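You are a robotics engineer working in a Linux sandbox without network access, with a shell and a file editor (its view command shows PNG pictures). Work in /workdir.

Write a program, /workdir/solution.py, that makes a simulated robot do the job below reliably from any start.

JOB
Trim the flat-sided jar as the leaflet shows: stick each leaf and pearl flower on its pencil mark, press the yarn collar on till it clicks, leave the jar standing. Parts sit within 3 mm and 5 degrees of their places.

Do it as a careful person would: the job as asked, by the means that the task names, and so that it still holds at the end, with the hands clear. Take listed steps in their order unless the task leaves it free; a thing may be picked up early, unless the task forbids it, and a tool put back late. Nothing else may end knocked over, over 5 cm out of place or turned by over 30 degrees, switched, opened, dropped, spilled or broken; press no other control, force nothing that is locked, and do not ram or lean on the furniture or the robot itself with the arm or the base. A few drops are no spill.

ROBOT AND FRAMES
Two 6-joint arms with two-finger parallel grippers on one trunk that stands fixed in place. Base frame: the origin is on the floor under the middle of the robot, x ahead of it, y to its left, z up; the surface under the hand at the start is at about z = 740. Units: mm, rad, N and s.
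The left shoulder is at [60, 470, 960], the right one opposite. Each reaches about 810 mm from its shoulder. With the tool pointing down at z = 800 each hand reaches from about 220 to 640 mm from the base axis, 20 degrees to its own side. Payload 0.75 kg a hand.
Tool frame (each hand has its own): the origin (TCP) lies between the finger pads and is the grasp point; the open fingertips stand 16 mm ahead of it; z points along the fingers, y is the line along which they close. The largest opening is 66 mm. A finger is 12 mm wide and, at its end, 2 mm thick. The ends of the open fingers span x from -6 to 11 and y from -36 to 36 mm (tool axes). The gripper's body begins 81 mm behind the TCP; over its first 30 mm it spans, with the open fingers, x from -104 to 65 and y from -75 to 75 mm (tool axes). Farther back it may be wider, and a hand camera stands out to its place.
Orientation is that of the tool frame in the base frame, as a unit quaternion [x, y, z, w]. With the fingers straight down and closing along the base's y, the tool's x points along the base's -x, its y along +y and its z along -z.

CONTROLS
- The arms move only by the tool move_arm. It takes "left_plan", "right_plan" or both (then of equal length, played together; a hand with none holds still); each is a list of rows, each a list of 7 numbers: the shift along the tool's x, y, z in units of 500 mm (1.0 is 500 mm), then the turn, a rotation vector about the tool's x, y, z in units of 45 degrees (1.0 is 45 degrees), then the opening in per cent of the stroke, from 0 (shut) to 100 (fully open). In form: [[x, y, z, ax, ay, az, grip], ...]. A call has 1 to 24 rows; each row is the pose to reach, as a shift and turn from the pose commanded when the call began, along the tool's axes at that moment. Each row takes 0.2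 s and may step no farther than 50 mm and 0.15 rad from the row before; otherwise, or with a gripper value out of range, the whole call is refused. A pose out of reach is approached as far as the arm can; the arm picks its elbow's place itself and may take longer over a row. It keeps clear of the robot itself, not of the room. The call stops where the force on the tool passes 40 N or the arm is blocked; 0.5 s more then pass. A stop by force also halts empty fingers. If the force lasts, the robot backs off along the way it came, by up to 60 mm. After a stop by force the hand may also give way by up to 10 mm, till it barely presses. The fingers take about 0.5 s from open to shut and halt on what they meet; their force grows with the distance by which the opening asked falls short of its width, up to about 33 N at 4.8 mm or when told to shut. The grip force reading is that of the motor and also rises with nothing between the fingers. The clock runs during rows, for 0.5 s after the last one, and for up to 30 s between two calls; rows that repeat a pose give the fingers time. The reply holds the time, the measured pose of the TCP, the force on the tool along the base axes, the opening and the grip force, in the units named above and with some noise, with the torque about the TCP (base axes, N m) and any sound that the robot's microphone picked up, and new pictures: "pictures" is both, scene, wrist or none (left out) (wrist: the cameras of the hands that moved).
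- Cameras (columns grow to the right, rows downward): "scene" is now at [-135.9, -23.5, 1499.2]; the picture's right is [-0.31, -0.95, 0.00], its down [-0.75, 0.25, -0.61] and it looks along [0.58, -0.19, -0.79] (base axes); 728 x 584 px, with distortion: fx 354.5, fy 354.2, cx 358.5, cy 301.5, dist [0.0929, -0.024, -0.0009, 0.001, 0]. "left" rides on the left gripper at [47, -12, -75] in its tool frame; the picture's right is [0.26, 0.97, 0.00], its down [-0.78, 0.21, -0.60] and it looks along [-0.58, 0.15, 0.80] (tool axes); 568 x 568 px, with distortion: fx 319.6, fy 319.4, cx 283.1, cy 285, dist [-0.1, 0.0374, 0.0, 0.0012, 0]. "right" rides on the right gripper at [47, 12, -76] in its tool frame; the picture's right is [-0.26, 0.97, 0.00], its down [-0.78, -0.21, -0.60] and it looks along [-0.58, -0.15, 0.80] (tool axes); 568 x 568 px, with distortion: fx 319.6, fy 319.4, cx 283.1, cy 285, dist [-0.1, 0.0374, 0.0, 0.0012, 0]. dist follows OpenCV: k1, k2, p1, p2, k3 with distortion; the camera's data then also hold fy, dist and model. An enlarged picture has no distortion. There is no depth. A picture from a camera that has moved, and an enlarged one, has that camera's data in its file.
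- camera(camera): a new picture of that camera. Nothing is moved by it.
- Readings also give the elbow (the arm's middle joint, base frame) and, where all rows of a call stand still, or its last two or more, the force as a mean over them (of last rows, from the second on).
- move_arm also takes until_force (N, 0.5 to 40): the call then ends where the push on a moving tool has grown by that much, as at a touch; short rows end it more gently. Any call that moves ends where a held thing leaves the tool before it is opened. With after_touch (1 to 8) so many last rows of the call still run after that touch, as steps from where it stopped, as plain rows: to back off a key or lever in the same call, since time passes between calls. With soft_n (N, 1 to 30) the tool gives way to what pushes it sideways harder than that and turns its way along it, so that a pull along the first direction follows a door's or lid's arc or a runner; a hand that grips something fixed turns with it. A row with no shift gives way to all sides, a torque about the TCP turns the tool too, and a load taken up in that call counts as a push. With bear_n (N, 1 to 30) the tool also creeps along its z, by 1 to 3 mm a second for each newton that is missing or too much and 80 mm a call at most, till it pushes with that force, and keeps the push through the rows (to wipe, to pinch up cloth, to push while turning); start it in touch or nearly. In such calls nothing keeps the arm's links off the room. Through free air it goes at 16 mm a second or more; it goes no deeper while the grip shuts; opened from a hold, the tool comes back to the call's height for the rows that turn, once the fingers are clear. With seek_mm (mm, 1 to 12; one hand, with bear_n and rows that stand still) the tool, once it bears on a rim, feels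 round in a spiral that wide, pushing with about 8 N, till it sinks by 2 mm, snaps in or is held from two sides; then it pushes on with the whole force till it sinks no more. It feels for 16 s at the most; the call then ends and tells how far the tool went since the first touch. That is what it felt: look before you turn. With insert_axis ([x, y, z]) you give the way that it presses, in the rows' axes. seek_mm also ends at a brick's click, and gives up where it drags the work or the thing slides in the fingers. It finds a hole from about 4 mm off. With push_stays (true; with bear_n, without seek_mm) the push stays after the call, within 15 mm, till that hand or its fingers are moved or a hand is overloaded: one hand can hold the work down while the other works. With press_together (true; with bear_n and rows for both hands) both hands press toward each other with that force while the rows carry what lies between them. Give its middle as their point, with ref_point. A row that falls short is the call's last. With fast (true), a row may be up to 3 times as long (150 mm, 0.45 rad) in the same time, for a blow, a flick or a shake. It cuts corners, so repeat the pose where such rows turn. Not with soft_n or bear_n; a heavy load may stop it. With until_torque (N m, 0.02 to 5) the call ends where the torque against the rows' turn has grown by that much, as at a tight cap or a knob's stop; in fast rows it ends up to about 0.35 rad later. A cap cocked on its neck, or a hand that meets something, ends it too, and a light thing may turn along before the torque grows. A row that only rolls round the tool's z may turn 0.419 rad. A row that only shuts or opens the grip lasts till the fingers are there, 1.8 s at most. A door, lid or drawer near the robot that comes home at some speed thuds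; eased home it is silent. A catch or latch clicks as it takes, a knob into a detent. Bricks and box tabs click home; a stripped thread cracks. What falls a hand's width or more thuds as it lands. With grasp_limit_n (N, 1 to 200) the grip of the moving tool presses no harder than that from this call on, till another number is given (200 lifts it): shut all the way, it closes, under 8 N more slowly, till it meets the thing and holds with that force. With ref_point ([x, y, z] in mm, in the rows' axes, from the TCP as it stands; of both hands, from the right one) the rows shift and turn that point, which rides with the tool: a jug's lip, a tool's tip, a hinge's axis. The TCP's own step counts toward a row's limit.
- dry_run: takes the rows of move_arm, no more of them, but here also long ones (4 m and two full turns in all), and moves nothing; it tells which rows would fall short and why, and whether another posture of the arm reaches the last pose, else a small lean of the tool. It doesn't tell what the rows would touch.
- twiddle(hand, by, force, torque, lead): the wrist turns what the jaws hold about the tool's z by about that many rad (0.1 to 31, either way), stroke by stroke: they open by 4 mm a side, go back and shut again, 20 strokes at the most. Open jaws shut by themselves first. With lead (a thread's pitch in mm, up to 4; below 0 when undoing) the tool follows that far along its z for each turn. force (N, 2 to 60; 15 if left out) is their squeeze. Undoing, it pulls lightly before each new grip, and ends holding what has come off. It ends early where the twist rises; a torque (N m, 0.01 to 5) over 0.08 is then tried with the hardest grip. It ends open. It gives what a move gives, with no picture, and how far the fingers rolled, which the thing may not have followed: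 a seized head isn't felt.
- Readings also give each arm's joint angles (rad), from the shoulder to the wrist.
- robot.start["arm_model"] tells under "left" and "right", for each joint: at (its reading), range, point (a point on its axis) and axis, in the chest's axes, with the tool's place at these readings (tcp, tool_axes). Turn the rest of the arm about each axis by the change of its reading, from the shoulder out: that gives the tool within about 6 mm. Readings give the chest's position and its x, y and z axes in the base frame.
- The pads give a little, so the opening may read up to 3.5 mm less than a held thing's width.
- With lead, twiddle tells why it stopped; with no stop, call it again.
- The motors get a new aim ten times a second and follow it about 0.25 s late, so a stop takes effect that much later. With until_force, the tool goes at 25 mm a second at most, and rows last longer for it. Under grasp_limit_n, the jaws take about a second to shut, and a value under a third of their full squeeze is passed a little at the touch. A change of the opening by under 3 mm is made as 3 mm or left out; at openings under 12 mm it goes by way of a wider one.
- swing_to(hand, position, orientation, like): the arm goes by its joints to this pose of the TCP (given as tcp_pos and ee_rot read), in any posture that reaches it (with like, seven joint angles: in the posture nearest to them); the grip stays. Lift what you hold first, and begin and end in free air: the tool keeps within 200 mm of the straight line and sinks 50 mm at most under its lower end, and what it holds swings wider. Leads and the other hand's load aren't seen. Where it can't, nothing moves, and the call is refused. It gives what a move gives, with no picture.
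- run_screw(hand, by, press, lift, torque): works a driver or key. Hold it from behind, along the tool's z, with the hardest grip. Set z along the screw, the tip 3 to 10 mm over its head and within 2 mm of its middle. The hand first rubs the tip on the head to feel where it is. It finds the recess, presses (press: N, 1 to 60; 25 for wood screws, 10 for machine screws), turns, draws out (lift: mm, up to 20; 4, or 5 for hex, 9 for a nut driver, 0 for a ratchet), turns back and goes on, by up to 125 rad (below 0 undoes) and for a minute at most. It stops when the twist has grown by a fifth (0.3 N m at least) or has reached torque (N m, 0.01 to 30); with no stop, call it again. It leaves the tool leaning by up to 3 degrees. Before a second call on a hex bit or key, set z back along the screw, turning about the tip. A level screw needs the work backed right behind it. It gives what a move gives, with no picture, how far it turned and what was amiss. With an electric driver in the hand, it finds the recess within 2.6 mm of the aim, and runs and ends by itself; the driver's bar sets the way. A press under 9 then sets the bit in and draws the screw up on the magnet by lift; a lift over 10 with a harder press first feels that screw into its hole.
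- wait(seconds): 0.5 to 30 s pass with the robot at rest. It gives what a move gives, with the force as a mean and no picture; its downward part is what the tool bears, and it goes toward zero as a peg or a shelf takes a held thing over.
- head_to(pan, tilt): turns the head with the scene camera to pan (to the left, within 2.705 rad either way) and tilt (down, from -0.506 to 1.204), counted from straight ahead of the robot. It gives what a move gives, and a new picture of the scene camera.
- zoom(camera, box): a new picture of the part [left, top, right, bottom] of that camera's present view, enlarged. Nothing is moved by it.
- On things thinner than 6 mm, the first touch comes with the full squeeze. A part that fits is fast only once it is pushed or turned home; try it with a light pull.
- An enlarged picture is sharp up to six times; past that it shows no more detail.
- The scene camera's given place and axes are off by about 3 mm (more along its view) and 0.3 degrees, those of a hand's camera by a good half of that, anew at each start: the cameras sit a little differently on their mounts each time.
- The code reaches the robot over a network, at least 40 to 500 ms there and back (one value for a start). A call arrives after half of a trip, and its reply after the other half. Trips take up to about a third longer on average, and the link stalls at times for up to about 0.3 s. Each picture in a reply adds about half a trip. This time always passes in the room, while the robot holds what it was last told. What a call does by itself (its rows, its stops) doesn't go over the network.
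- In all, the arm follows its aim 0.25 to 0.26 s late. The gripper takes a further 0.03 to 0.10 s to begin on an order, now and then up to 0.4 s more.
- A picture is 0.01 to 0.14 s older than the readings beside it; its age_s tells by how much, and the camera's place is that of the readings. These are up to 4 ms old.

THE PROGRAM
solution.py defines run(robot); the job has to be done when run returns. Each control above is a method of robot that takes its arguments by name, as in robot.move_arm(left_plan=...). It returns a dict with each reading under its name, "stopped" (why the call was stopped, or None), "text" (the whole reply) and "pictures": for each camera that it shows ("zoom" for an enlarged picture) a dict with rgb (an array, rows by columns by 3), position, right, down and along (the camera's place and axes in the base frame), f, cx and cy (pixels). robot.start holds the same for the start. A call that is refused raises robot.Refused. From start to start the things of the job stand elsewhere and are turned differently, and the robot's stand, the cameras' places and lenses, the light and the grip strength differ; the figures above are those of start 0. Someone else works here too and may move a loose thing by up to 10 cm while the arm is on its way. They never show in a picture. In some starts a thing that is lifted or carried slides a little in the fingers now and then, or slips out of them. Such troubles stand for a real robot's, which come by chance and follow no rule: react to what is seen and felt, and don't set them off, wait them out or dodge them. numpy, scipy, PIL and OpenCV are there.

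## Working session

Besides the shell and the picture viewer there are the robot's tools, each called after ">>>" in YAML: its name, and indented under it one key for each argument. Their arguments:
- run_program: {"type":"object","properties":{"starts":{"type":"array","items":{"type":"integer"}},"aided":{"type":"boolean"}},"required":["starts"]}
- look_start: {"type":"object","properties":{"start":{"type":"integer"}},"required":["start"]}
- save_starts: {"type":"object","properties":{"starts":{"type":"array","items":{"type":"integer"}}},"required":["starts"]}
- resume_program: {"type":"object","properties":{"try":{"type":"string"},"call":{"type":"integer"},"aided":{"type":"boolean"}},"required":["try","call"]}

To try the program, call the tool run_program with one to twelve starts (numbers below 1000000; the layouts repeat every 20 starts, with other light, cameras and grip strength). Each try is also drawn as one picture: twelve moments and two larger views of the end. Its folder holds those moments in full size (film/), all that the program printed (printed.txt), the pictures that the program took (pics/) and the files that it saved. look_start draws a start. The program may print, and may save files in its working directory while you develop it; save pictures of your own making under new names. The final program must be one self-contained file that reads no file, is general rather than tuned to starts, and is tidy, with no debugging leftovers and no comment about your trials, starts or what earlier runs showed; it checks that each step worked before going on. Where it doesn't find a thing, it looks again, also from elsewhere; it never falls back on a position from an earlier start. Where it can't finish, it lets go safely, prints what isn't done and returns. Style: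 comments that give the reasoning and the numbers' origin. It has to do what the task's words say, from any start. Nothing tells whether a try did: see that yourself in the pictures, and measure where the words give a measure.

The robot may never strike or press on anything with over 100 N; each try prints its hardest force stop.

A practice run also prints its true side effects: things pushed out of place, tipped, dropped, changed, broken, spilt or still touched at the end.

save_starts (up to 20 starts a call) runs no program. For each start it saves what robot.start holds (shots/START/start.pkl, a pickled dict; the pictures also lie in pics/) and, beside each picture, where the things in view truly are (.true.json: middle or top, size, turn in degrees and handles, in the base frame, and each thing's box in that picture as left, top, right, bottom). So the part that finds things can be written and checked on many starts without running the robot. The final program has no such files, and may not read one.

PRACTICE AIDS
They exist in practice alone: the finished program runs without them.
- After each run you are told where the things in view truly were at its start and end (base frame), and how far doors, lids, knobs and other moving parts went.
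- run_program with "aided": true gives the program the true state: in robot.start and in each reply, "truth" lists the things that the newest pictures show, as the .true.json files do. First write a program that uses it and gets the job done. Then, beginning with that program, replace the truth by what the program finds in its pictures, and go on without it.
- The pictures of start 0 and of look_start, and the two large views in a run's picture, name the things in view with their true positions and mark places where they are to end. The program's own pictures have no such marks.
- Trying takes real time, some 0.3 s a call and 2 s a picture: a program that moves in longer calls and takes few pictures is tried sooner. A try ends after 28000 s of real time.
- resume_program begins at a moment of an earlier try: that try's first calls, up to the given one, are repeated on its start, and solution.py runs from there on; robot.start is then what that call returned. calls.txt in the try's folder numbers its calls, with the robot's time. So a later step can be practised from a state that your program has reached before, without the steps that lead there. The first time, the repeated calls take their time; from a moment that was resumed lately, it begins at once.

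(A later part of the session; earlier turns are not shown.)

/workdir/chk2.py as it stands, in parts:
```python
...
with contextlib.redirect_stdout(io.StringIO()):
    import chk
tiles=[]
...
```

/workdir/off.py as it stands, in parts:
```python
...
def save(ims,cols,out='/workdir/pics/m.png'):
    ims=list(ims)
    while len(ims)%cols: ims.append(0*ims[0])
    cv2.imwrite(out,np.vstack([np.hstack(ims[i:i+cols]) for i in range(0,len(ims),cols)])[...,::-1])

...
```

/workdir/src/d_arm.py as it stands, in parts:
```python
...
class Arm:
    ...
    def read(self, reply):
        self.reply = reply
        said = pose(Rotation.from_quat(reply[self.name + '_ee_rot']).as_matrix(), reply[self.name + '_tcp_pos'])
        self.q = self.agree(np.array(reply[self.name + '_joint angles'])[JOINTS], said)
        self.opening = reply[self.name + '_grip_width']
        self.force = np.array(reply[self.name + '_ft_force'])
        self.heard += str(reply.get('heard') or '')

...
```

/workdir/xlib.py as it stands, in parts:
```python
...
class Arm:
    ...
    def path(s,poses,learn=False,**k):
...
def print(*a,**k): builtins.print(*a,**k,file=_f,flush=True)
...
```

View /workdir/pics/m2.png

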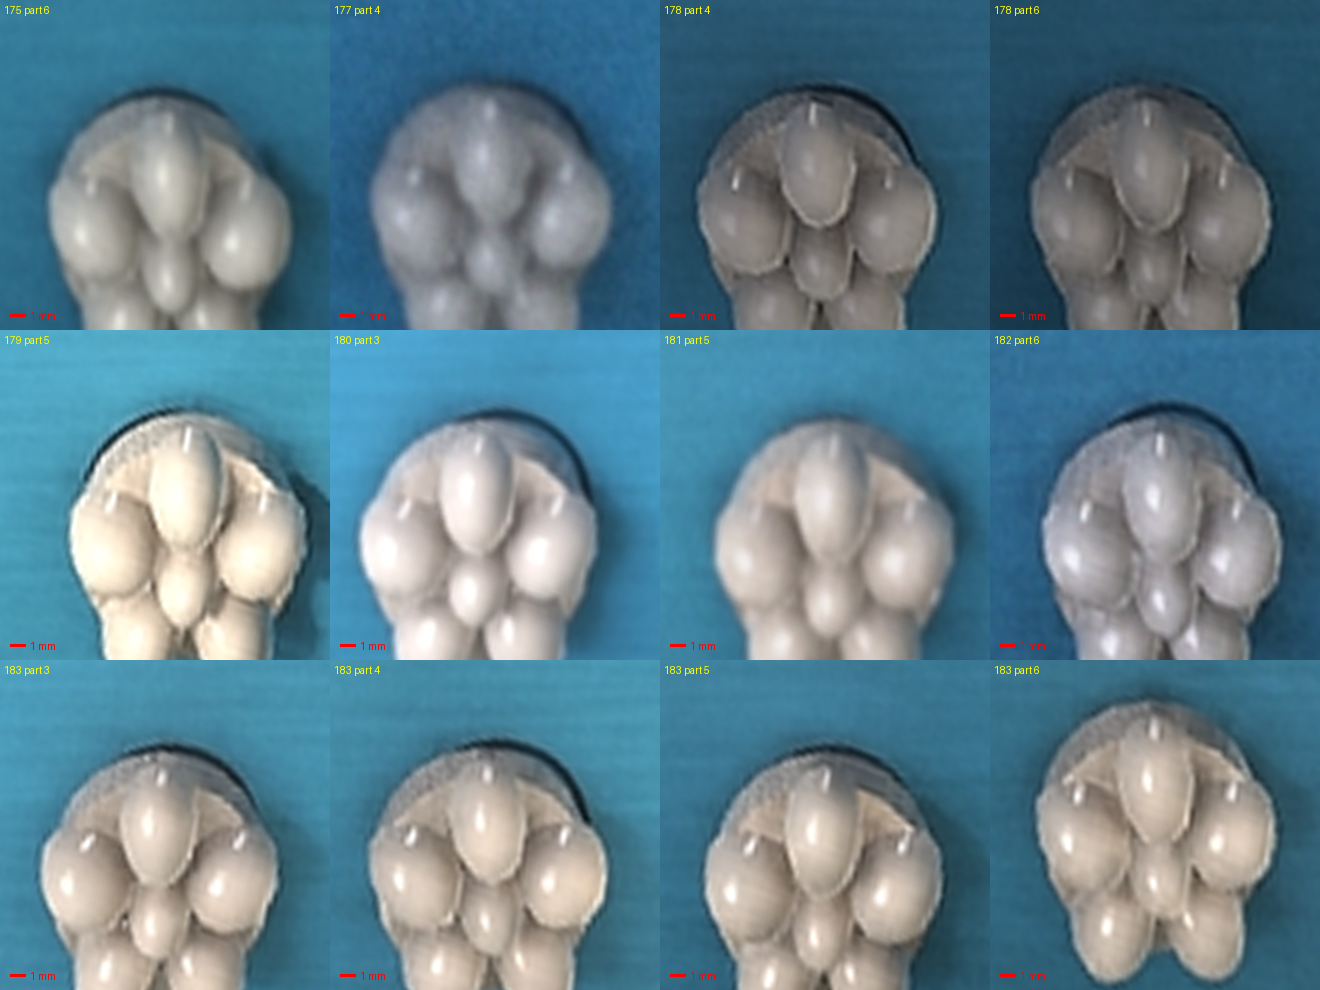

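```bash
cd /workdir && cmp solution.py runs/071_start172/solution.py && echo same; grep -n -i -E "trial|practice|earlier run|runs? show|start [0-9]|dbg|debug|TODO|truth|open\(|pickle|np\.load|imread|time\.sleep|tried|experiment" solution.py; grep -n "print(" solution.py; sed -n '2335,2392p' solution.py
```

```text
same
358:    tried."""
1336:        Each failure of a like grip takes 6 mm off, so that another one is tried."""
1698:# That can't be seen, nor tried without shearing a good bond, so there are four, with the fingers lifted in between.
2062:                    table.failed_grips.append(T)  # should the part come to lie the same way, another grip is tried
2379:                print('Looking again:', trouble)
2387:                    print('While clearing the hands:', trouble)
2388:        print('Not done: ' + ', '.join(self.left_to_do()) if self.left_to_do() else 'The jar is trimmed.')
        if not arm.parked and arm.tool[2, 3] < self.over:
            T = backed(arm.tool)
            arm.move(T if arm.posture(T) is not None else raised(arm.tool, 30), step=12)

    def left_to_do(self):
        names = ['left leaf', 'middle leaf', 'right leaf', 'upper left flower', 'upper right flower',
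                 'lower left flower', 'lower right flower']
        return ([name for k, name in enumerate(names) if self.jar is None or k not in self.jar.shape.stuck]
                + ['collar'] * (not self.collar_on) + ['leaving the jar standing'] * (not self.finished))

    def next_step(self):
        """The first mark in the leaflet's order that is bare or doubted, then the collar, then a last look at the trim.
        A loose part on the jar is settled before its neighbour is pressed again, as it may be gripped once more."""
        stuck = self.jar.shape.stuck
        on_jar = any(thing.shape in PARTS and thing.T[2, 3] > TABLE + 45 for thing in self.table.things)
        due = [k for k in range(len(PARTS)) if k not in stuck or (k in self.doubted and not on_jar)]
        if due:
            if due[0] in stuck:
                self.unstick(due[0])
            self.stick(due[0])
        elif not self.collar_on:
            self.press_collar()
        else:
            self.stand_jar()
            self.finished = True
        self.table.disproved.clear()
        self.table.failed_grips.clear()

    def work(self):
        """Does the next step till none is left. After any trouble, be it a refused call or a fit that breaks down, the
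        hands are cleared and all is looked for anew, with the head turned another way each time. It gives up when
        one step has failed from each of those three ways three times, or after four times the 11 steps of the job."""
        troubles, fresh = self.troubles, False
        for _ in range(45):
            if not self.left_to_do() or troubles.count(self.left_to_do()) == 9:
                break
            try:
                if not fresh:
                    for arm in self.arms:
                        self.let_go(arm)
                    self.survey(pan=(0, 0.15, -0.15)[len(troubles) % 3])
                    fresh = True
                self.next_step()
            except Exception as trouble:
                print('Looking again:', trouble)
                troubles.append(self.left_to_do())
                fresh = False
        for arm in self.arms:
            for clear in (self.let_go, Arm.park):
                try:
                    clear(arm)
                except Exception as trouble:
                    print('While clearing the hands:', trouble)
        print('Not done: ' + ', '.join(self.left_to_do()) if self.left_to_do() else 'The jar is trimmed.')


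def run(robot):
    Job(robot).work()
```

>>> run_program:
  starts: [184,185,186,187,188,189,190,191,212,233,254,275]

```text
start 184: the program ran to its end; ended at 675 s after 399 calls; force stops 0; side effects: none; picture: runs/072_start184/film.png
truly, at the start (base frame, mm): flat-sided jar middle [505.0, -50.0, 804.0], turned -90.0 degrees; glitter leaf middle [396.0, 197.0, 772.0], turned -98.0 degrees; glitter leaf middle [461.0, 188.0, 772.0], turned -98.0 degrees; glitter leaf middle [525.0, 179.0, 772.0], turned -98.0 degrees; large pearl flower middle [461.0, -256.0, 773.0], turned -88.0 degrees; large pearl flower middle [464.0, -331.0, 773.0], turned -71.0 degrees; large pearl flower middle [536.0, -253.0, 773.0], turned -54.0 degrees; large pearl flower middle [539.0, -328.0, 773.0], turned -37.0 degrees; yarn collar middle [555.0, 254.0, 766.0], turned 118.0 degrees; leaf board middle [466.0, 223.0, 755.0], turned -98.0 degrees; flower board middle [508.0, -299.0, 755.0], turned -88.0 degrees
truly, at the end (base frame, mm): flat-sided jar middle [365.0, -6.0, 804.0], turned 37.0 degrees; glitter leaf middle [366.0, -39.0, 819.0], turned 37.0 degrees; glitter leaf middle [382.0, -27.0, 822.0], turned 3.0 degrees; glitter leaf middle [397.0, -15.0, 819.0], turned -143.0 degrees; large pearl flower middle [369.0, -38.0, 783.0], turned 37.0 degrees; large pearl flower middle [369.0, -38.0, 760.0], turned 37.0 degrees; large pearl flower middle [395.0, -18.0, 784.0], turned 37.0 degrees; large pearl flower middle [396.0, -17.0, 759.0], turned 37.0 degrees; yarn collar middle [365.0, -6.0, 860.0], turned 4.0 degrees; flower board middle [507.0, -300.0, 755.0], turned -88.0 degrees; leaf board middle [465.0, 223.0, 755.0], turned -98.0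 degrees
The jar is trimmed.

start 185: the program ran to its end; ended at 759 s after 376 calls; force stops 0; side effects: none; picture: runs/072_start185/film.png
truly, at the start (base frame, mm): flat-sided jar middle [505.0, -150.0, 804.0], turned -90.0 degrees; glitter leaf middle [391.0, 131.0, 772.0], turned -106.0 degrees; glitter leaf middle [453.0, 113.0, 772.0], turned -106.0 degrees; glitter leaf middle [516.0, 95.0, 772.0], turned -106.0 degrees; large pearl flower middle [440.0, -368.0, 773.0], turned -91.0 degrees; large pearl flower middle [438.0, -443.0, 773.0], turned -74.0 degrees; large pearl flower middle [515.0, -370.0, 773.0], turned -57.0 degrees; large pearl flower middle [513.0, -445.0, 773.0], turned -40.0 degrees; yarn collar middle [534.0, 222.0, 766.0], turned -15.0 degrees; leaf board middle [463.0, 147.0, 755.0], turned -106.0 degrees; flower board middle [484.0, -414.0, 755.0], turned -91.0 degrees
truly, at the end (base frame, mm): flat-sided jar middle [357.0, 0.0, 804.0], turned 32.0 degrees; glitter leaf middle [355.0, -34.0, 820.0], turned 32.0 degrees; glitter leaf middle [372.0, -23.0, 823.0], turned -170.0 degrees; glitter leaf middle [388.0, -13.0, 820.0], turned 32.0 degrees; large pearl flower middle [358.0, -33.0, 783.0], turned 32.0 degrees; large pearl flower middle [357.0, -34.0, 760.0], turned 32.0 degrees; large pearl flower middle [386.0, -16.0, 785.0], turned 32.0 degrees; large pearl flower middle [386.0, -16.0, 758.0], turned 32.0 degrees; yarn collar middle [357.0, 0.0, 860.0], turned -100.0 degrees; flower board middle [483.0, -414.0, 755.0], turned -91.0 degrees; leaf board middle [456.0, 150.0, 755.0], turned -107.0 degrees
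The jar is trimmed.

start 186: the program ran to its end; ended at 1045 s after 520 calls; force stops 0; side effects: none; picture: runs/072_start186/film.png
truly, at the start (base frame, mm): flat-sided jar middle [455.0, 50.0, 804.0], turned -90.0 degrees; glitter leaf middle [341.0, 308.0, 772.0], turned -77.0 degrees; glitter leaf middle [405.0, 322.0, 772.0], turned -77.0 degrees; glitter leaf middle [468.0, 336.0, 772.0], turned -77.0 degrees; large pearl flower middle [389.0, -188.0, 773.0], turned -88.0 degrees; large pearl flower middle [391.0, -262.0, 773.0], turned -71.0 degrees; large pearl flower middle [464.0, -185.0, 773.0], turned -54.0 degrees; large pearl flower middle [466.0, -260.0, 773.0], turned -37.0 degrees; yarn collar middle [444.0, 439.0, 766.0], turned -30.0 degrees; flower board middle [436.0, -231.0, 755.0], turned -88.0 degrees; jar leaflet middle [676.0, -47.0, 873.0], turned -91.0 degrees; leaf board middle [397.0, 356.0, 755.0], turned -77.0 degrees
truly, at the end (base frame, mm): flat-sided jar middle [333.0, -2.0, 804.0], turned 33.0 degrees; glitter leaf middle [331.0, -35.0, 820.0], turned 33.0 degrees; glitter leaf middle [347.0, -25.0, 822.0], turned -126.0 degrees; glitter leaf middle [364.0, -14.0, 820.0], turned -147.0 degrees; large pearl flower middle [332.0, -36.0, 783.0], turned 33.0 degrees; large pearl flower middle [334.0, -35.0, 760.0], turned 33.0 degrees; large pearl flower middle [361.0, -17.0, 782.0], turned 33.0 degrees; large pearl flower middle [362.0, -17.0, 758.0], turned 33.0 degrees; yarn collar middle [333.0, -2.0, 860.0], turned -117.0 degrees; leaf board middle [397.0, 356.0, 755.0], turned -77.0 degrees; flower board middle [435.0, -231.0, 755.0], turned -88.0 degrees
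Looking again: the left arm fell short: stopped in row 3 (left hand): the held thing left the tool; the commanded pose is now the measured one
Looking again: the left arm fell short: stopped in row 9 (left hand): the held thing left the tool; the commanded pose is now the measured one
Looking again: the left arm fell short: stopped in row 5 (left hand): the held thing left the tool; the commanded pose is now the measured one
The jar is trimmed.

start 187: the program ran to its end; ended at 1086 s after 537 calls; force stops 0; side effects: none; picture: runs/072_start187/film.png
truly, at the start (base frame, mm): flat-sided jar middle [455.0, -100.0, 804.0], turned -90.0 degrees; glitter leaf middle [349.0, 137.0, 772.0], turned -86.0 degrees; glitter leaf middle [414.0, 141.0, 772.0], turned -86.0 degrees; glitter leaf middle [478.0, 145.0, 772.0], turned -86.0 degrees; large pearl flower middle [337.0, -269.0, 773.0], turned -92.0 degrees; large pearl flower middle [334.0, -344.0, 773.0], turned -75.0 degrees; large pearl flower middle [412.0, -272.0, 773.0], turned -58.0 degrees; large pearl flower middle [409.0, -347.0, 773.0], turned -41.0 degrees; yarn collar middle [514.0, 232.0, 766.0], turned -16.0 degrees; leaf board middle [411.0, 176.0, 755.0], turned -86.0 degrees; flower board middle [380.0, -316.0, 755.0], turned -92.0 degrees; jar leaflet middle [703.0, -12.0, 873.0], turned -86.0 degrees
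truly, at the end (base frame, mm): flat-sided jar middle [330.0, -2.0, 804.0], turned 20.0 degrees; glitter leaf middle [322.0, -34.0, 818.0], turned -160.0 degrees; glitter leaf middle [339.0, -27.0, 823.0], turned 14.0 degrees; glitter leaf middle [358.0, -20.0, 820.0], turned -160.0 degrees; large pearl flower middle [325.0, -34.0, 783.0], turned 20.0 degrees; large pearl flower middle [323.0, -34.0, 759.0], turned 20.0 degrees; large pearl flower middle [355.0, -23.0, 784.0], turned 20.0 degrees; large pearl flower middle [356.0, -22.0, 758.0], turned 20.0 degrees; yarn collar middle [330.0, -2.0, 860.0], turned -53.0 degrees; flower board middle [379.0, -317.0, 755.0], turned -92.0 degrees; leaf board middle [410.0, 178.0, 755.0], turned -87.0 degrees
Looking again: the left arm fell short: stopped in row 12 (left hand): the held thing left the tool; the commanded pose is now the measured one
The jar is trimmed.

start 188: the program ran to its end; ended at 677 s after 368 calls; force stops 0; side effects: none; picture: runs/072_start188/film.png
truly, at the start (base frame, mm): flat-sided jar middle [455.0, -100.0, 804.0], turned -90.0 degrees; glitter leaf middle [335.0, 149.0, 772.0], turned -95.0 degrees; glitter leaf middle [400.0, 144.0, 772.0], turned -95.0 degrees; glitter leaf middle [465.0, 139.0, 772.0], turned -95.0 degrees; large pearl flower middle [414.0, -282.0, 773.0], turned -103.0 degrees; large pearl flower middle [397.0, -355.0, 773.0], turned -86.0 degrees; large pearl flower middle [487.0, -300.0, 773.0], turned -69.0 degrees; large pearl flower middle [470.0, -373.0, 773.0], turned -52.0 degrees; yarn collar middle [498.0, 257.0, 766.0], turned 70.0 degrees; leaf board middle [403.0, 179.0, 755.0], turned -95.0 degrees; flower board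 middle [447.0, -337.0, 755.0], turned -103.0 degrees
truly, at the end (base frame, mm): flat-sided jar middle [330.0, -4.0, 804.0], turned 22.0 degrees; glitter leaf middle [324.0, -36.0, 820.0], turned 22.0 degrees; glitter leaf middle [342.0, -29.0, 823.0], turned 21.0 degrees; glitter leaf middle [358.0, -22.0, 820.0], turned -158.0 degrees; large pearl flower middle [325.0, -37.0, 784.0], turned 22.0 degrees; large pearl flower middle [326.0, -37.0, 759.0], turned 22.0 degrees; large pearl flower middle [356.0, -24.0, 782.0], turned 22.0 degrees; large pearl flower middle [355.0, -25.0, 759.0], turned 22.0 degrees; yarn collar middle [330.0, -4.0, 860.0], turned 64.0 degrees; flower board middle [447.0, -338.0, 755.0], turned -104.0 degrees; leaf board middle [404.0, 179.0, 755.0], turned -94.0 degrees
The jar is trimmed.

start 189: the program ran to its end; ended at 840 s after 405 calls; force stops 0; side effects: none; picture: runs/072_start189/film.png
truly, at the start (base frame, mm): flat-sided jar middle [505.0, -50.0, 804.0], turned -90.0 degrees; glitter leaf middle [405.0, 202.0, 772.0], turned -91.0 degrees; glitter leaf middle [470.0, 201.0, 772.0], turned -91.0 degrees; glitter leaf middle [535.0, 200.0, 772.0], turned -91.0 degrees; large pearl flower middle [476.0, -230.0, 773.0], turned -92.0 degrees; large pearl flower middle [474.0, -305.0, 773.0], turned -75.0 degrees; large pearl flower middle [551.0, -232.0, 773.0], turned -58.0 degrees; large pearl flower middle [549.0, -307.0, 773.0], turned -41.0 degrees; yarn collar middle [480.0, 315.0, 766.0], turned 156.0 degrees; flower board middle [520.0, -277.0, 755.0], turned -92.0 degrees; leaf board middle [470.0, 236.0, 755.0], turned -91.0 degrees
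truly, at the end (base frame, mm): flat-sided jar middle [366.0, -4.0, 804.0], turned 34.0 degrees; glitter leaf middle [365.0, -37.0, 819.0], turned 33.0 degrees; glitter leaf middle [382.0, -26.0, 823.0], turned 26.0 degrees; glitter leaf middle [396.0, -16.0, 820.0], turned -146.0 degrees; large pearl flower middle [368.0, -37.0, 784.0], turned 34.0 degrees; large pearl flower middle [367.0, -38.0, 759.0], turned 34.0 degrees; large pearl flower middle [395.0, -19.0, 784.0], turned 34.0 degrees; large pearl flower middle [395.0, -19.0, 759.0], turned 34.0 degrees; yarn collar middle [366.0, -4.0, 860.0], turned 37.0 degrees; leaf board middle [468.0, 236.0, 755.0], turned -91.0 degrees; flower board middle [519.0, -276.0, 755.0], turned -91.0 degrees
Looking again: the right arm fell short: stopped in row 9 (right hand): the held thing left the tool; the commanded pose is now the measured one
The jar is trimmed.

start 190: the program ran to its end; ended at 758 s after 371 calls; force stops 0; side effects: none; picture: runs/072_start190/film.png
truly, at the start (base frame, mm): flat-sided jar middle [505.0, -50.0, 804.0], turned -90.0 degrees; glitter leaf middle [393.0, 238.0, 772.0], turned -106.0 degrees; glitter leaf middle [455.0, 220.0, 772.0], turned -106.0 degrees; glitter leaf middle [518.0, 202.0, 772.0], turned -106.0 degrees; large pearl flower middle [410.0, -238.0, 773.0], turned -91.0 degrees; large pearl flower middle [408.0, -313.0, 773.0], turned -74.0 degrees; large pearl flower middle [485.0, -239.0, 773.0], turned -57.0 degrees; large pearl flower middle [483.0, -314.0, 773.0], turned -40.0 degrees; yarn collar middle [355.0, 277.0, 766.0], turned -14.0 degrees; flower board middle [454.0, -283.0, 755.0], turned -91.0 degrees; leaf board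 middle [465.0, 254.0, 755.0], turned -106.0 degrees; jar leaflet middle [763.0, -124.0, 873.0], turned -94.0 degrees
truly, at the end (base frame, mm): flat-sided jar middle [364.0, 0.0, 804.0], turned 34.0 degrees; glitter leaf middle [363.0, -34.0, 821.0], turned 34.0 degrees; glitter leaf middle [379.0, -23.0, 822.0], turned -144.0 degrees; glitter leaf middle [395.0, -11.0, 819.0], turned -146.0 degrees; large pearl flower middle [366.0, -33.0, 782.0], turned 34.0 degrees; large pearl flower middle [366.0, -33.0, 758.0], turned 34.0 degrees; large pearl flower middle [393.0, -14.0, 783.0], turned 34.0 degrees; large pearl flower middle [394.0, -14.0, 759.0], turned 34.0 degrees; yarn collar middle [364.0, 0.0, 860.0], turned -125.0 degrees; flower board middle [453.0, -283.0, 755.0], turned -91.0 degrees; leaf board middle [463.0, 254.0, 755.0], turned -106.0 degrees
The jar is trimmed.

start 191: the program ran to its end; ended at 1030 s after 499 calls; force stops 0; side effects: none; picture: runs/072_start191/film.png
truly, at the start (base frame, mm): flat-sided jar middle [455.0, 0.0, 804.0], turned -90.0 degrees; glitter leaf middle [353.0, 254.0, 772.0], turned -96.0 degrees; glitter leaf middle [418.0, 247.0, 772.0], turned -96.0 degrees; glitter leaf middle [483.0, 241.0, 772.0], turned -96.0 degrees; large pearl flower middle [378.0, -257.0, 773.0], turned -77.0 degrees; large pearl flower middle [395.0, -330.0, 773.0], turned -60.0 degrees; large pearl flower middle [451.0, -240.0, 773.0], turned -43.0 degrees; large pearl flower middle [468.0, -313.0, 773.0], turned -26.0 degrees; yarn collar middle [548.0, 283.0, 763.0], turned -104.0 degrees; leaf board middle [422.0, 282.0, 755.0], turned -96.0 degrees; flower board middle [432.0, -291.0, 755.0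], turned -77.0 degrees; jar leaflet middle [691.0, -101.0, 873.0], turned -91.0 degrees
truly, at the end (base frame, mm): flat-sided jar middle [327.0, -8.0, 804.0], turned 28.0 degrees; glitter leaf middle [323.0, -41.0, 820.0], turned 28.0 degrees; glitter leaf middle [340.0, -32.0, 822.0], turned -158.0 degrees; glitter leaf middle [358.0, -23.0, 820.0], turned -152.0 degrees; large pearl flower middle [326.0, -41.0, 783.0], turned 28.0 degrees; large pearl flower middle [325.0, -41.0, 759.0], turned 28.0 degrees; large pearl flower middle [356.0, -25.0, 783.0], turned 28.0 degrees; large pearl flower middle [355.0, -26.0, 757.0], turned 28.0 degrees; yarn collar middle [327.0, -8.0, 860.0], turned 70.0 degrees; leaf board middle [419.0, 283.0, 755.0], turned -96.0 degrees; flower board middle [431.0, -291.0, 755.0], turned -77.0 degrees
Looking again: the jar is not where it was
The jar is trimmed.

start 212: the program ran to its end; ended at 927 s after 439 calls; force stops 0; side effects: none; picture: runs/072_start212/film.png
truly, at the start (base frame, mm): flat-sided jar middle [448.0, -44.0, 804.0], turned 5.0 degrees; glitter leaf middle [359.0, 343.0, 772.0], turned -100.0 degrees; glitter leaf middle [423.0, 331.0, 772.0], turned -100.0 degrees; glitter leaf middle [487.0, 320.0, 772.0], turned -100.0 degrees; large pearl flower middle [423.0, -184.0, 773.0], turned -114.0 degrees; large pearl flower middle [392.0, -252.0, 773.0], turned -97.0 degrees; large pearl flower middle [492.0, -215.0, 773.0], turned -80.0 degrees; large pearl flower middle [461.0, -283.0, 773.0], turned -63.0 degrees; yarn collar middle [564.0, 392.0, 762.0], turned 78.0 degrees; flower board middle [446.0, -243.0, 755.0], turned -114.0 degrees; leaf board middle [430.0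, 366.0, 755.0], turned -100.0 degrees
truly, at the end (base frame, mm): flat-sided jar middle [330.0, -8.0, 804.0], turned 44.0 degrees; glitter leaf middle [362.0, -14.0, 820.0], turned -136.0 degrees; glitter leaf middle [334.0, -41.0, 821.0], turned 44.0 degrees; glitter leaf middle [349.0, -27.0, 824.0], turned 57.0 degrees; large pearl flower middle [337.0, -40.0, 784.0], turned 44.0 degrees; large pearl flower middle [338.0, -39.0, 758.0], turned 44.0 degrees; large pearl flower middle [361.0, -17.0, 784.0], turned -136.0 degrees; large pearl flower middle [362.0, -16.0, 759.0], turned 44.0 degrees; yarn collar middle [330.0, -8.0, 860.0], turned -155.0 degrees; leaf board middle [427.0, 366.0, 755.0], turned -100.0 degrees; flower board middle [445.0, -244.0, 755.0], turned -114.0 degrees
The jar is trimmed.

start 233: the program ran to its end; ended at 929 s after 503 calls; force stops 0; side effects: none; picture: runs/072_start233/film.png
truly, at the start (base frame, mm): flat-sided jar middle [455.0, -100.0, 804.0], turned -90.0 degrees; glitter leaf middle [347.0, 169.0, 772.0], turned -100.0 degrees; glitter leaf middle [411.0, 157.0, 772.0], turned -100.0 degrees; glitter leaf middle [475.0, 146.0, 772.0], turned -100.0 degrees; large pearl flower middle [425.0, -277.0, 773.0], turned -87.0 degrees; large pearl flower middle [429.0, -352.0, 773.0], turned -70.0 degrees; large pearl flower middle [500.0, -273.0, 773.0], turned -53.0 degrees; large pearl flower middle [504.0, -348.0, 773.0], turned -36.0 degrees; yarn collar middle [498.0, 273.0, 766.0], turned -56.0 degrees; leaf board middle [418.0, 192.0, 755.0], turned -100.0 degrees; flower board middle [472.0, -319.0, 755.0], turned -87.0 degrees; jar leaflet middle [721.0, -98.0, 873.0],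 turned -87.0 degrees
truly, at the end (base frame, mm): flat-sided jar middle [336.0, -7.0, 804.0], turned 27.0 degrees; glitter leaf middle [333.0, -39.0, 820.0], turned 27.0 degrees; glitter leaf middle [350.0, -31.0, 822.0], turned 25.0 degrees; glitter leaf middle [367.0, -22.0, 819.0], turned -153.0 degrees; large pearl flower middle [334.0, -40.0, 783.0], turned 27.0 degrees; large pearl flower middle [335.0, -40.0, 759.0], turned 27.0 degrees; large pearl flower middle [364.0, -25.0, 784.0], turned 27.0 degrees; large pearl flower middle [363.0, -25.0, 759.0], turned 27.0 degrees; yarn collar middle [336.0, -7.0, 860.0], turned -83.0 degrees; flower board middle [471.0, -320.0, 755.0], turned -87.0 degrees; leaf board middle [419.0, 191.0, 755.0], turned -100.0 degrees
Looking again: the left arm fell short: stopped in row 6 (left hand): the held thing left the tool; the commanded pose is now the measured one
Looking again: a part is not where it was
Looking again: a part is not where it was
The jar is trimmed.

start 254: the program ran to its end; ended at 842 s after 396 calls; force stops 0; side effects: none; picture: runs/072_start254/film.png
truly, at the start (base frame, mm): flat-sided jar middle [455.0, -150.0, 804.0], turned -90.0 degrees; glitter leaf middle [338.0, 121.0, 772.0], turned -101.0 degrees; glitter leaf middle [401.0, 108.0, 772.0], turned -101.0 degrees; glitter leaf middle [465.0, 96.0, 772.0], turned -101.0 degrees; large pearl flower middle [382.0, -359.0, 773.0], turned -89.0 degrees; large pearl flower middle [383.0, -434.0, 773.0], turned -72.0 degrees; large pearl flower middle [457.0, -358.0, 773.0], turned -55.0 degrees; large pearl flower middle [458.0, -433.0, 773.0], turned -38.0 degrees; yarn collar middle [502.0, 232.0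, 763.0], turned -117.0 degrees; flower board middle [428.0, -403.0, 755.0], turned -89.0 degrees; leaf board middle [408.0, 143.0, 755.0], turned -101.0 degrees; jar leaflet middle [734.0, -135.0, 873.0], turned -81.0 degrees
truly, at the end (base frame, mm): flat-sided jar middle [330.0, -9.0, 804.0], turned 27.0 degrees; glitter leaf middle [327.0, -41.0, 820.0], turned 27.0 degrees; glitter leaf middle [343.0, -33.0, 823.0], turned -149.0 degrees; glitter leaf middle [360.0, -24.0, 818.0], turned -153.0 degrees; large pearl flower middle [329.0, -41.0, 782.0], turned 27.0 degrees; large pearl flower middle [328.0, -42.0, 759.0], turned 27.0 degrees; large pearl flower middle [358.0, -27.0, 783.0], turned 27.0 degrees; large pearl flower middle [358.0, -27.0, 757.0], turned 27.0 degrees; yarn collar middle [330.0, -9.0, 860.0], turned -90.0 degrees; flower board middle [427.0, -403.0, 755.0], turned -89.0 degrees; leaf board middle [408.0, 143.0, 755.0], turned -101.0 degrees
The jar is trimmed.

start 275: the program ran to its end; ended at 638 s after 362 calls; force stops 0; side effects: none; picture: runs/072_start275/film.png
truly, at the start (base frame, mm): flat-sided jar middle [505.0, -50.0, 804.0], turned -90.0 degrees; glitter leaf middle [422.0, 197.0, 772.0], turned -76.0 degrees; glitter leaf middle [485.0, 213.0, 772.0], turned -76.0 degrees; glitter leaf middle [548.0, 229.0, 772.0], turned -76.0 degrees; large pearl flower middle [458.0, -313.0, 773.0], turned -100.0 degrees; large pearl flower middle [445.0, -386.0, 773.0], turned -83.0 degrees; large pearl flower middle [532.0, -325.0, 773.0], turned -66.0 degrees; large pearl flower middle [519.0, -399.0, 773.0], turned -49.0 degrees; yarn collar middle [544.0, 324.0, 766.0], turned -68.0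 degrees; leaf board middle [477.0, 247.0, 755.0], turned -76.0 degrees; flower board middle [494.0, -365.0, 755.0], turned -100.0 degrees
truly, at the end (base frame, mm): flat-sided jar middle [357.0, -3.0, 804.0], turned 40.0 degrees; glitter leaf middle [359.0, -37.0, 820.0], turned 40.0 degrees; glitter leaf middle [374.0, -24.0, 823.0], turned -145.0 degrees; glitter leaf middle [390.0, -11.0, 820.0], turned -140.0 degrees; large pearl flower middle [361.0, -36.0, 784.0], turned 40.0 degrees; large pearl flower middle [362.0, -36.0, 760.0], turned 40.0 degrees; large pearl flower middle [387.0, -15.0, 782.0], turned 40.0 degrees; large pearl flower middle [388.0, -14.0, 758.0], turned 40.0 degrees; yarn collar middle [357.0, -3.0, 860.0], turned -55.0 degrees; flower board middle [493.0, -365.0, 755.0], turned -100.0 degrees; leaf board middle [476.0, 247.0, 755.0], turned -76.0 degrees
The jar is trimmed.
```

```bash
cd /workdir && python3 - <<'E'
import re
s=open('chk.py').read()
new='''D={
184:((365,-6,37),[(366,-39,819),(382,-27,822),(397,-15,819),(369,-38,783),(369,-38,760),(395,-18,784),(396,-17,759)]),
185:((357,0,32),[(355,-34,820),(372,-23,823),(388,-13,820),(358,-33,783),(357,-34,760),(386,-16,785),(386,-16,758)]),
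186:((333,-2,33),[(331,-35,820),(347,-25,822),(364,-14,820),(332,-36,783),(334,-35,760),(361,-17,782),(362,-17,758)]),
187:((330,-2,20),[(322,-34,818),(339,-27,823),(358,-20,820),(325,-34,783),(323,-34,759),(355,-23,784),(356,-22,758)]),
188:((330,-4,22),[(324,-36,820),(342,-29,823),(358,-22,820),(325,-37,784),(326,-37,759),(356,-24,782),(355,-25,759)]),
189:((366,-4,34),[(365,-37,819),(382,-26,823),(396,-16,820),(368,-37,784),(367,-38,759),(395,-19,784),(395,-19,759)]),
190:((364,0,34),[(363,-34,821),(379,-23,822),(395,-11,819),(366,-33,782),(366,-33,758),(393,-14,783),(394,-14,759)]),
191:((327,-8,28),[(323,-41,820),(340,-32,822),(358,-23,820),(326,-41,783),(325,-41,759),(356,-25,783),(355,-26,757)]),
212:((330,-8,44),[(334,-41,821),(349,-27,824),(362,-14,820),(337,-40,784),(338,-39,758),(361,-17,784),(362,-16,759)]),
233:((336,-7,27),[(333,-39,820),(350,-31,822),(367,-22,819),(334,-40,783),(335,-40,759),(364,-25,784),(363,-25,759)]),
254:((330,-9,27),[(327,-41,820),(343,-33,823),(360,-24,818),(329,-41,782),(328,-42,759),(358,-27,783),(358,-27,757)]),
275:((357,-3,40),[(359,-37,820),(374,-24,823),(390,-11,820),(361,-36,784),(362,-36,760),(387,-15,782),(388,-14,758)]),
}
'''
s=re.sub(r'D=\{.*?\n\}\n',new,s,flags=re.S)
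open('chkb.py','w').write(s)
t=open('chk2.py').read().replace('import chk','import chkb as chk').replace('071_','072_')
open('chk2b.py','w').write(t)
E
python3 chkb.py 1 | cut -c1-60; PYTHONPATH=.:$PYTHONPATH python3 chk2b.py | sed 's/mm.*leaf/leaf/'
```

```text
184 [1.1 1.4 1.2 1.1 1.1 0.2 1.6] depth [-27. -27. -26. -28.
185 [0.2 0.5 0.1 1.  1.8 1.1 1.1] depth [-28. -27. -27. -29.
186 [0.2 1.3 0.  3.  1.2 2.3 1.1] depth [-27. -27. -27. -28.
187 [2.3 0.1 0.7 1.3 1.  0.2 1.5] depth [-27. -27. -26. -28.
188 [1.9 1.8 0.3 0.5 0.4 2.  1.2] depth [-27. -28. -27. -29.
189 [1.  1.  1.3 0.3 1.7 0.8 0.8] depth [-27. -27. -27. -28.
190 [1.1 1.1 1.  2.  1.  1.  0.5] depth [-28. -27. -26. -28.
191 [0.5 1.  0.8 1.  0.8 1.5 2. ] depth [-27. -27. -28. -29.
212 [1.1 1.1 0.6 0.7 1.2 0.5 1. ] depth [-27. -27. -27. -28.
233 [2.3 1.9 1.6 1.  0.6 0.3 0.6] depth [-27. -28. -27. -28.
254 [2.3 0.7 2.  2.3 0.3 1.  2. ] depth [-27. -27. -27. -28.
275 [0.8 0.5 0.6 1.6 1.3 2.3 1. ] depth [-27. -27. -27. -28.
mean [[0.55, -0.17], [0.45, -0.33], [0.18, -0.42], [-0.35, -
sd [[1.06, 0.8], [0.77, 0.62], [0.69, 0.64], [1.02, 0.69], [
max 3.0263853281620365
184 leaf deg [-0.1  1.3  1. ]
185 leaf deg [0.2 1.5 0.8]
186 leaf deg [0.2 0.7 0.6]
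187 leaf deg [-0.6  0.8  0.7]
188 leaf deg [0.3 2.  0.7]
189 leaf deg [ 0.1  2.2 -0.6]
190 leaf deg [-0.6 -0.5  0.6]
191 leaf deg [0.4 0.6 1.7]
212 leaf deg [-0.7  0.8 -0.4]
233 leaf deg [0.3 1.6 1.1]
254 leaf deg [0.4 0.9 0.6]
275 leaf deg [-1.4  0.6 -0.4]
```

View /workdir/pics/m.png

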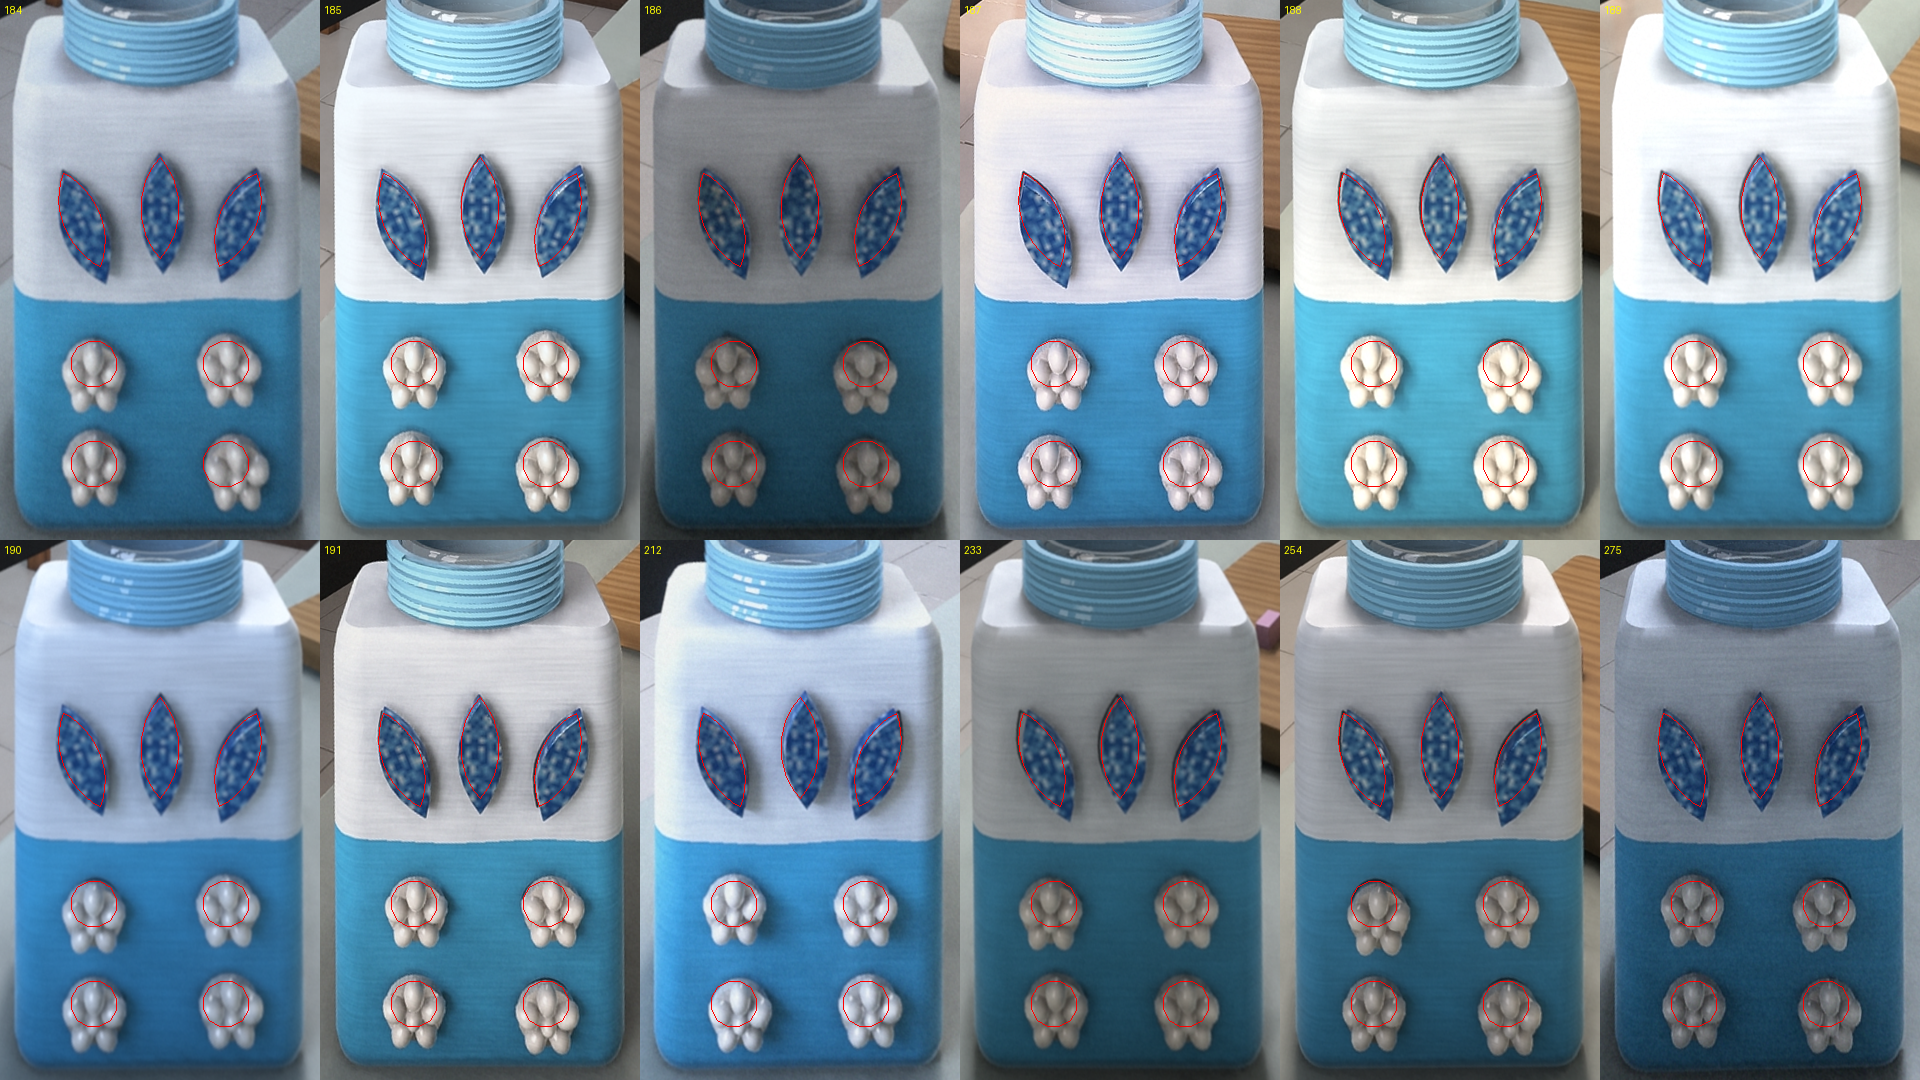

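```bash
cd /workdir && grep -n "stuck.pop\|del jar.shape.stuck\|unstick(\|stuck\[k\] =\|doubted" solution.py; sed -e 's/import chk$/import chkb as chk/; s/071_/072_/g; s/{175:\[6\].*183:\[3,4,5,6\]}/{186:[3,4,5],184:[6],191:[4,6],212:[5],254:[3,6],275:[4],188:[4],187:[3]}/' chk3.py > chk3b.py && PYTHONPATH=.:$PYTHONPATH python3 chk3b.py > /dev/null; cat > seq.py <<'E'
import glob,os,sys
from PIL import Image,ImageDraw
fs=sorted(glob.glob(f'runs/{sys.argv[1]}/pics/*.png'))[int(sys.argv[2]):int(sys.argv[3])]
W=int(sys.argv[4]); C=1900//W
M=Image.new('RGB',(W*C,W*((len(fs)+C-1)//C)))
for i,f in enumerate(fs):
    im=Image.open(f).convert('RGB'); im.thumbnail((W,W)); ImageDraw.Draw(im).text((2,2),os.path.basename(f)[:3],fill='red'); M.paste(im,(i%C*W,i//C*W))
M.save(sys.argv[5]); print(len(fs))
E
python3 seq.py 072_start233 15 200 135 pics/m3.png
```

```text
1703:    """`doubted` holds the marks whose parts are to be pressed again, `pattern` the glitter of a leaf's face, and
1710:        self.doubted, self.troubles, self.pattern = set(), [], None
2182:        self.jar.shape.stuck[k] = MARKS[k] @ off
2217:        self.doubted |= {k for k, there in self.jar.shape.stuck.items() if PARTS[k].distance(there, points).min() < 6}
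2219:    def unstick(self, k):
2221:        self.doubted.discard(k)
2222:        self.table.things.append(Thing(PARTS[k], self.jar.T @ self.jar.shape.stuck.pop(k), (3, 3, 0.3, 0.15)))
2243:                del jar.shape.stuck[k]
2346:        """The first mark in the leaflet's order that is bare or doubted, then the collar, then a last look at the trim.
2350:        due = [k for k in range(len(PARTS)) if k not in stuck or (k in self.doubted and not on_jar)]
2353:                self.unstick(due[0])
121
```

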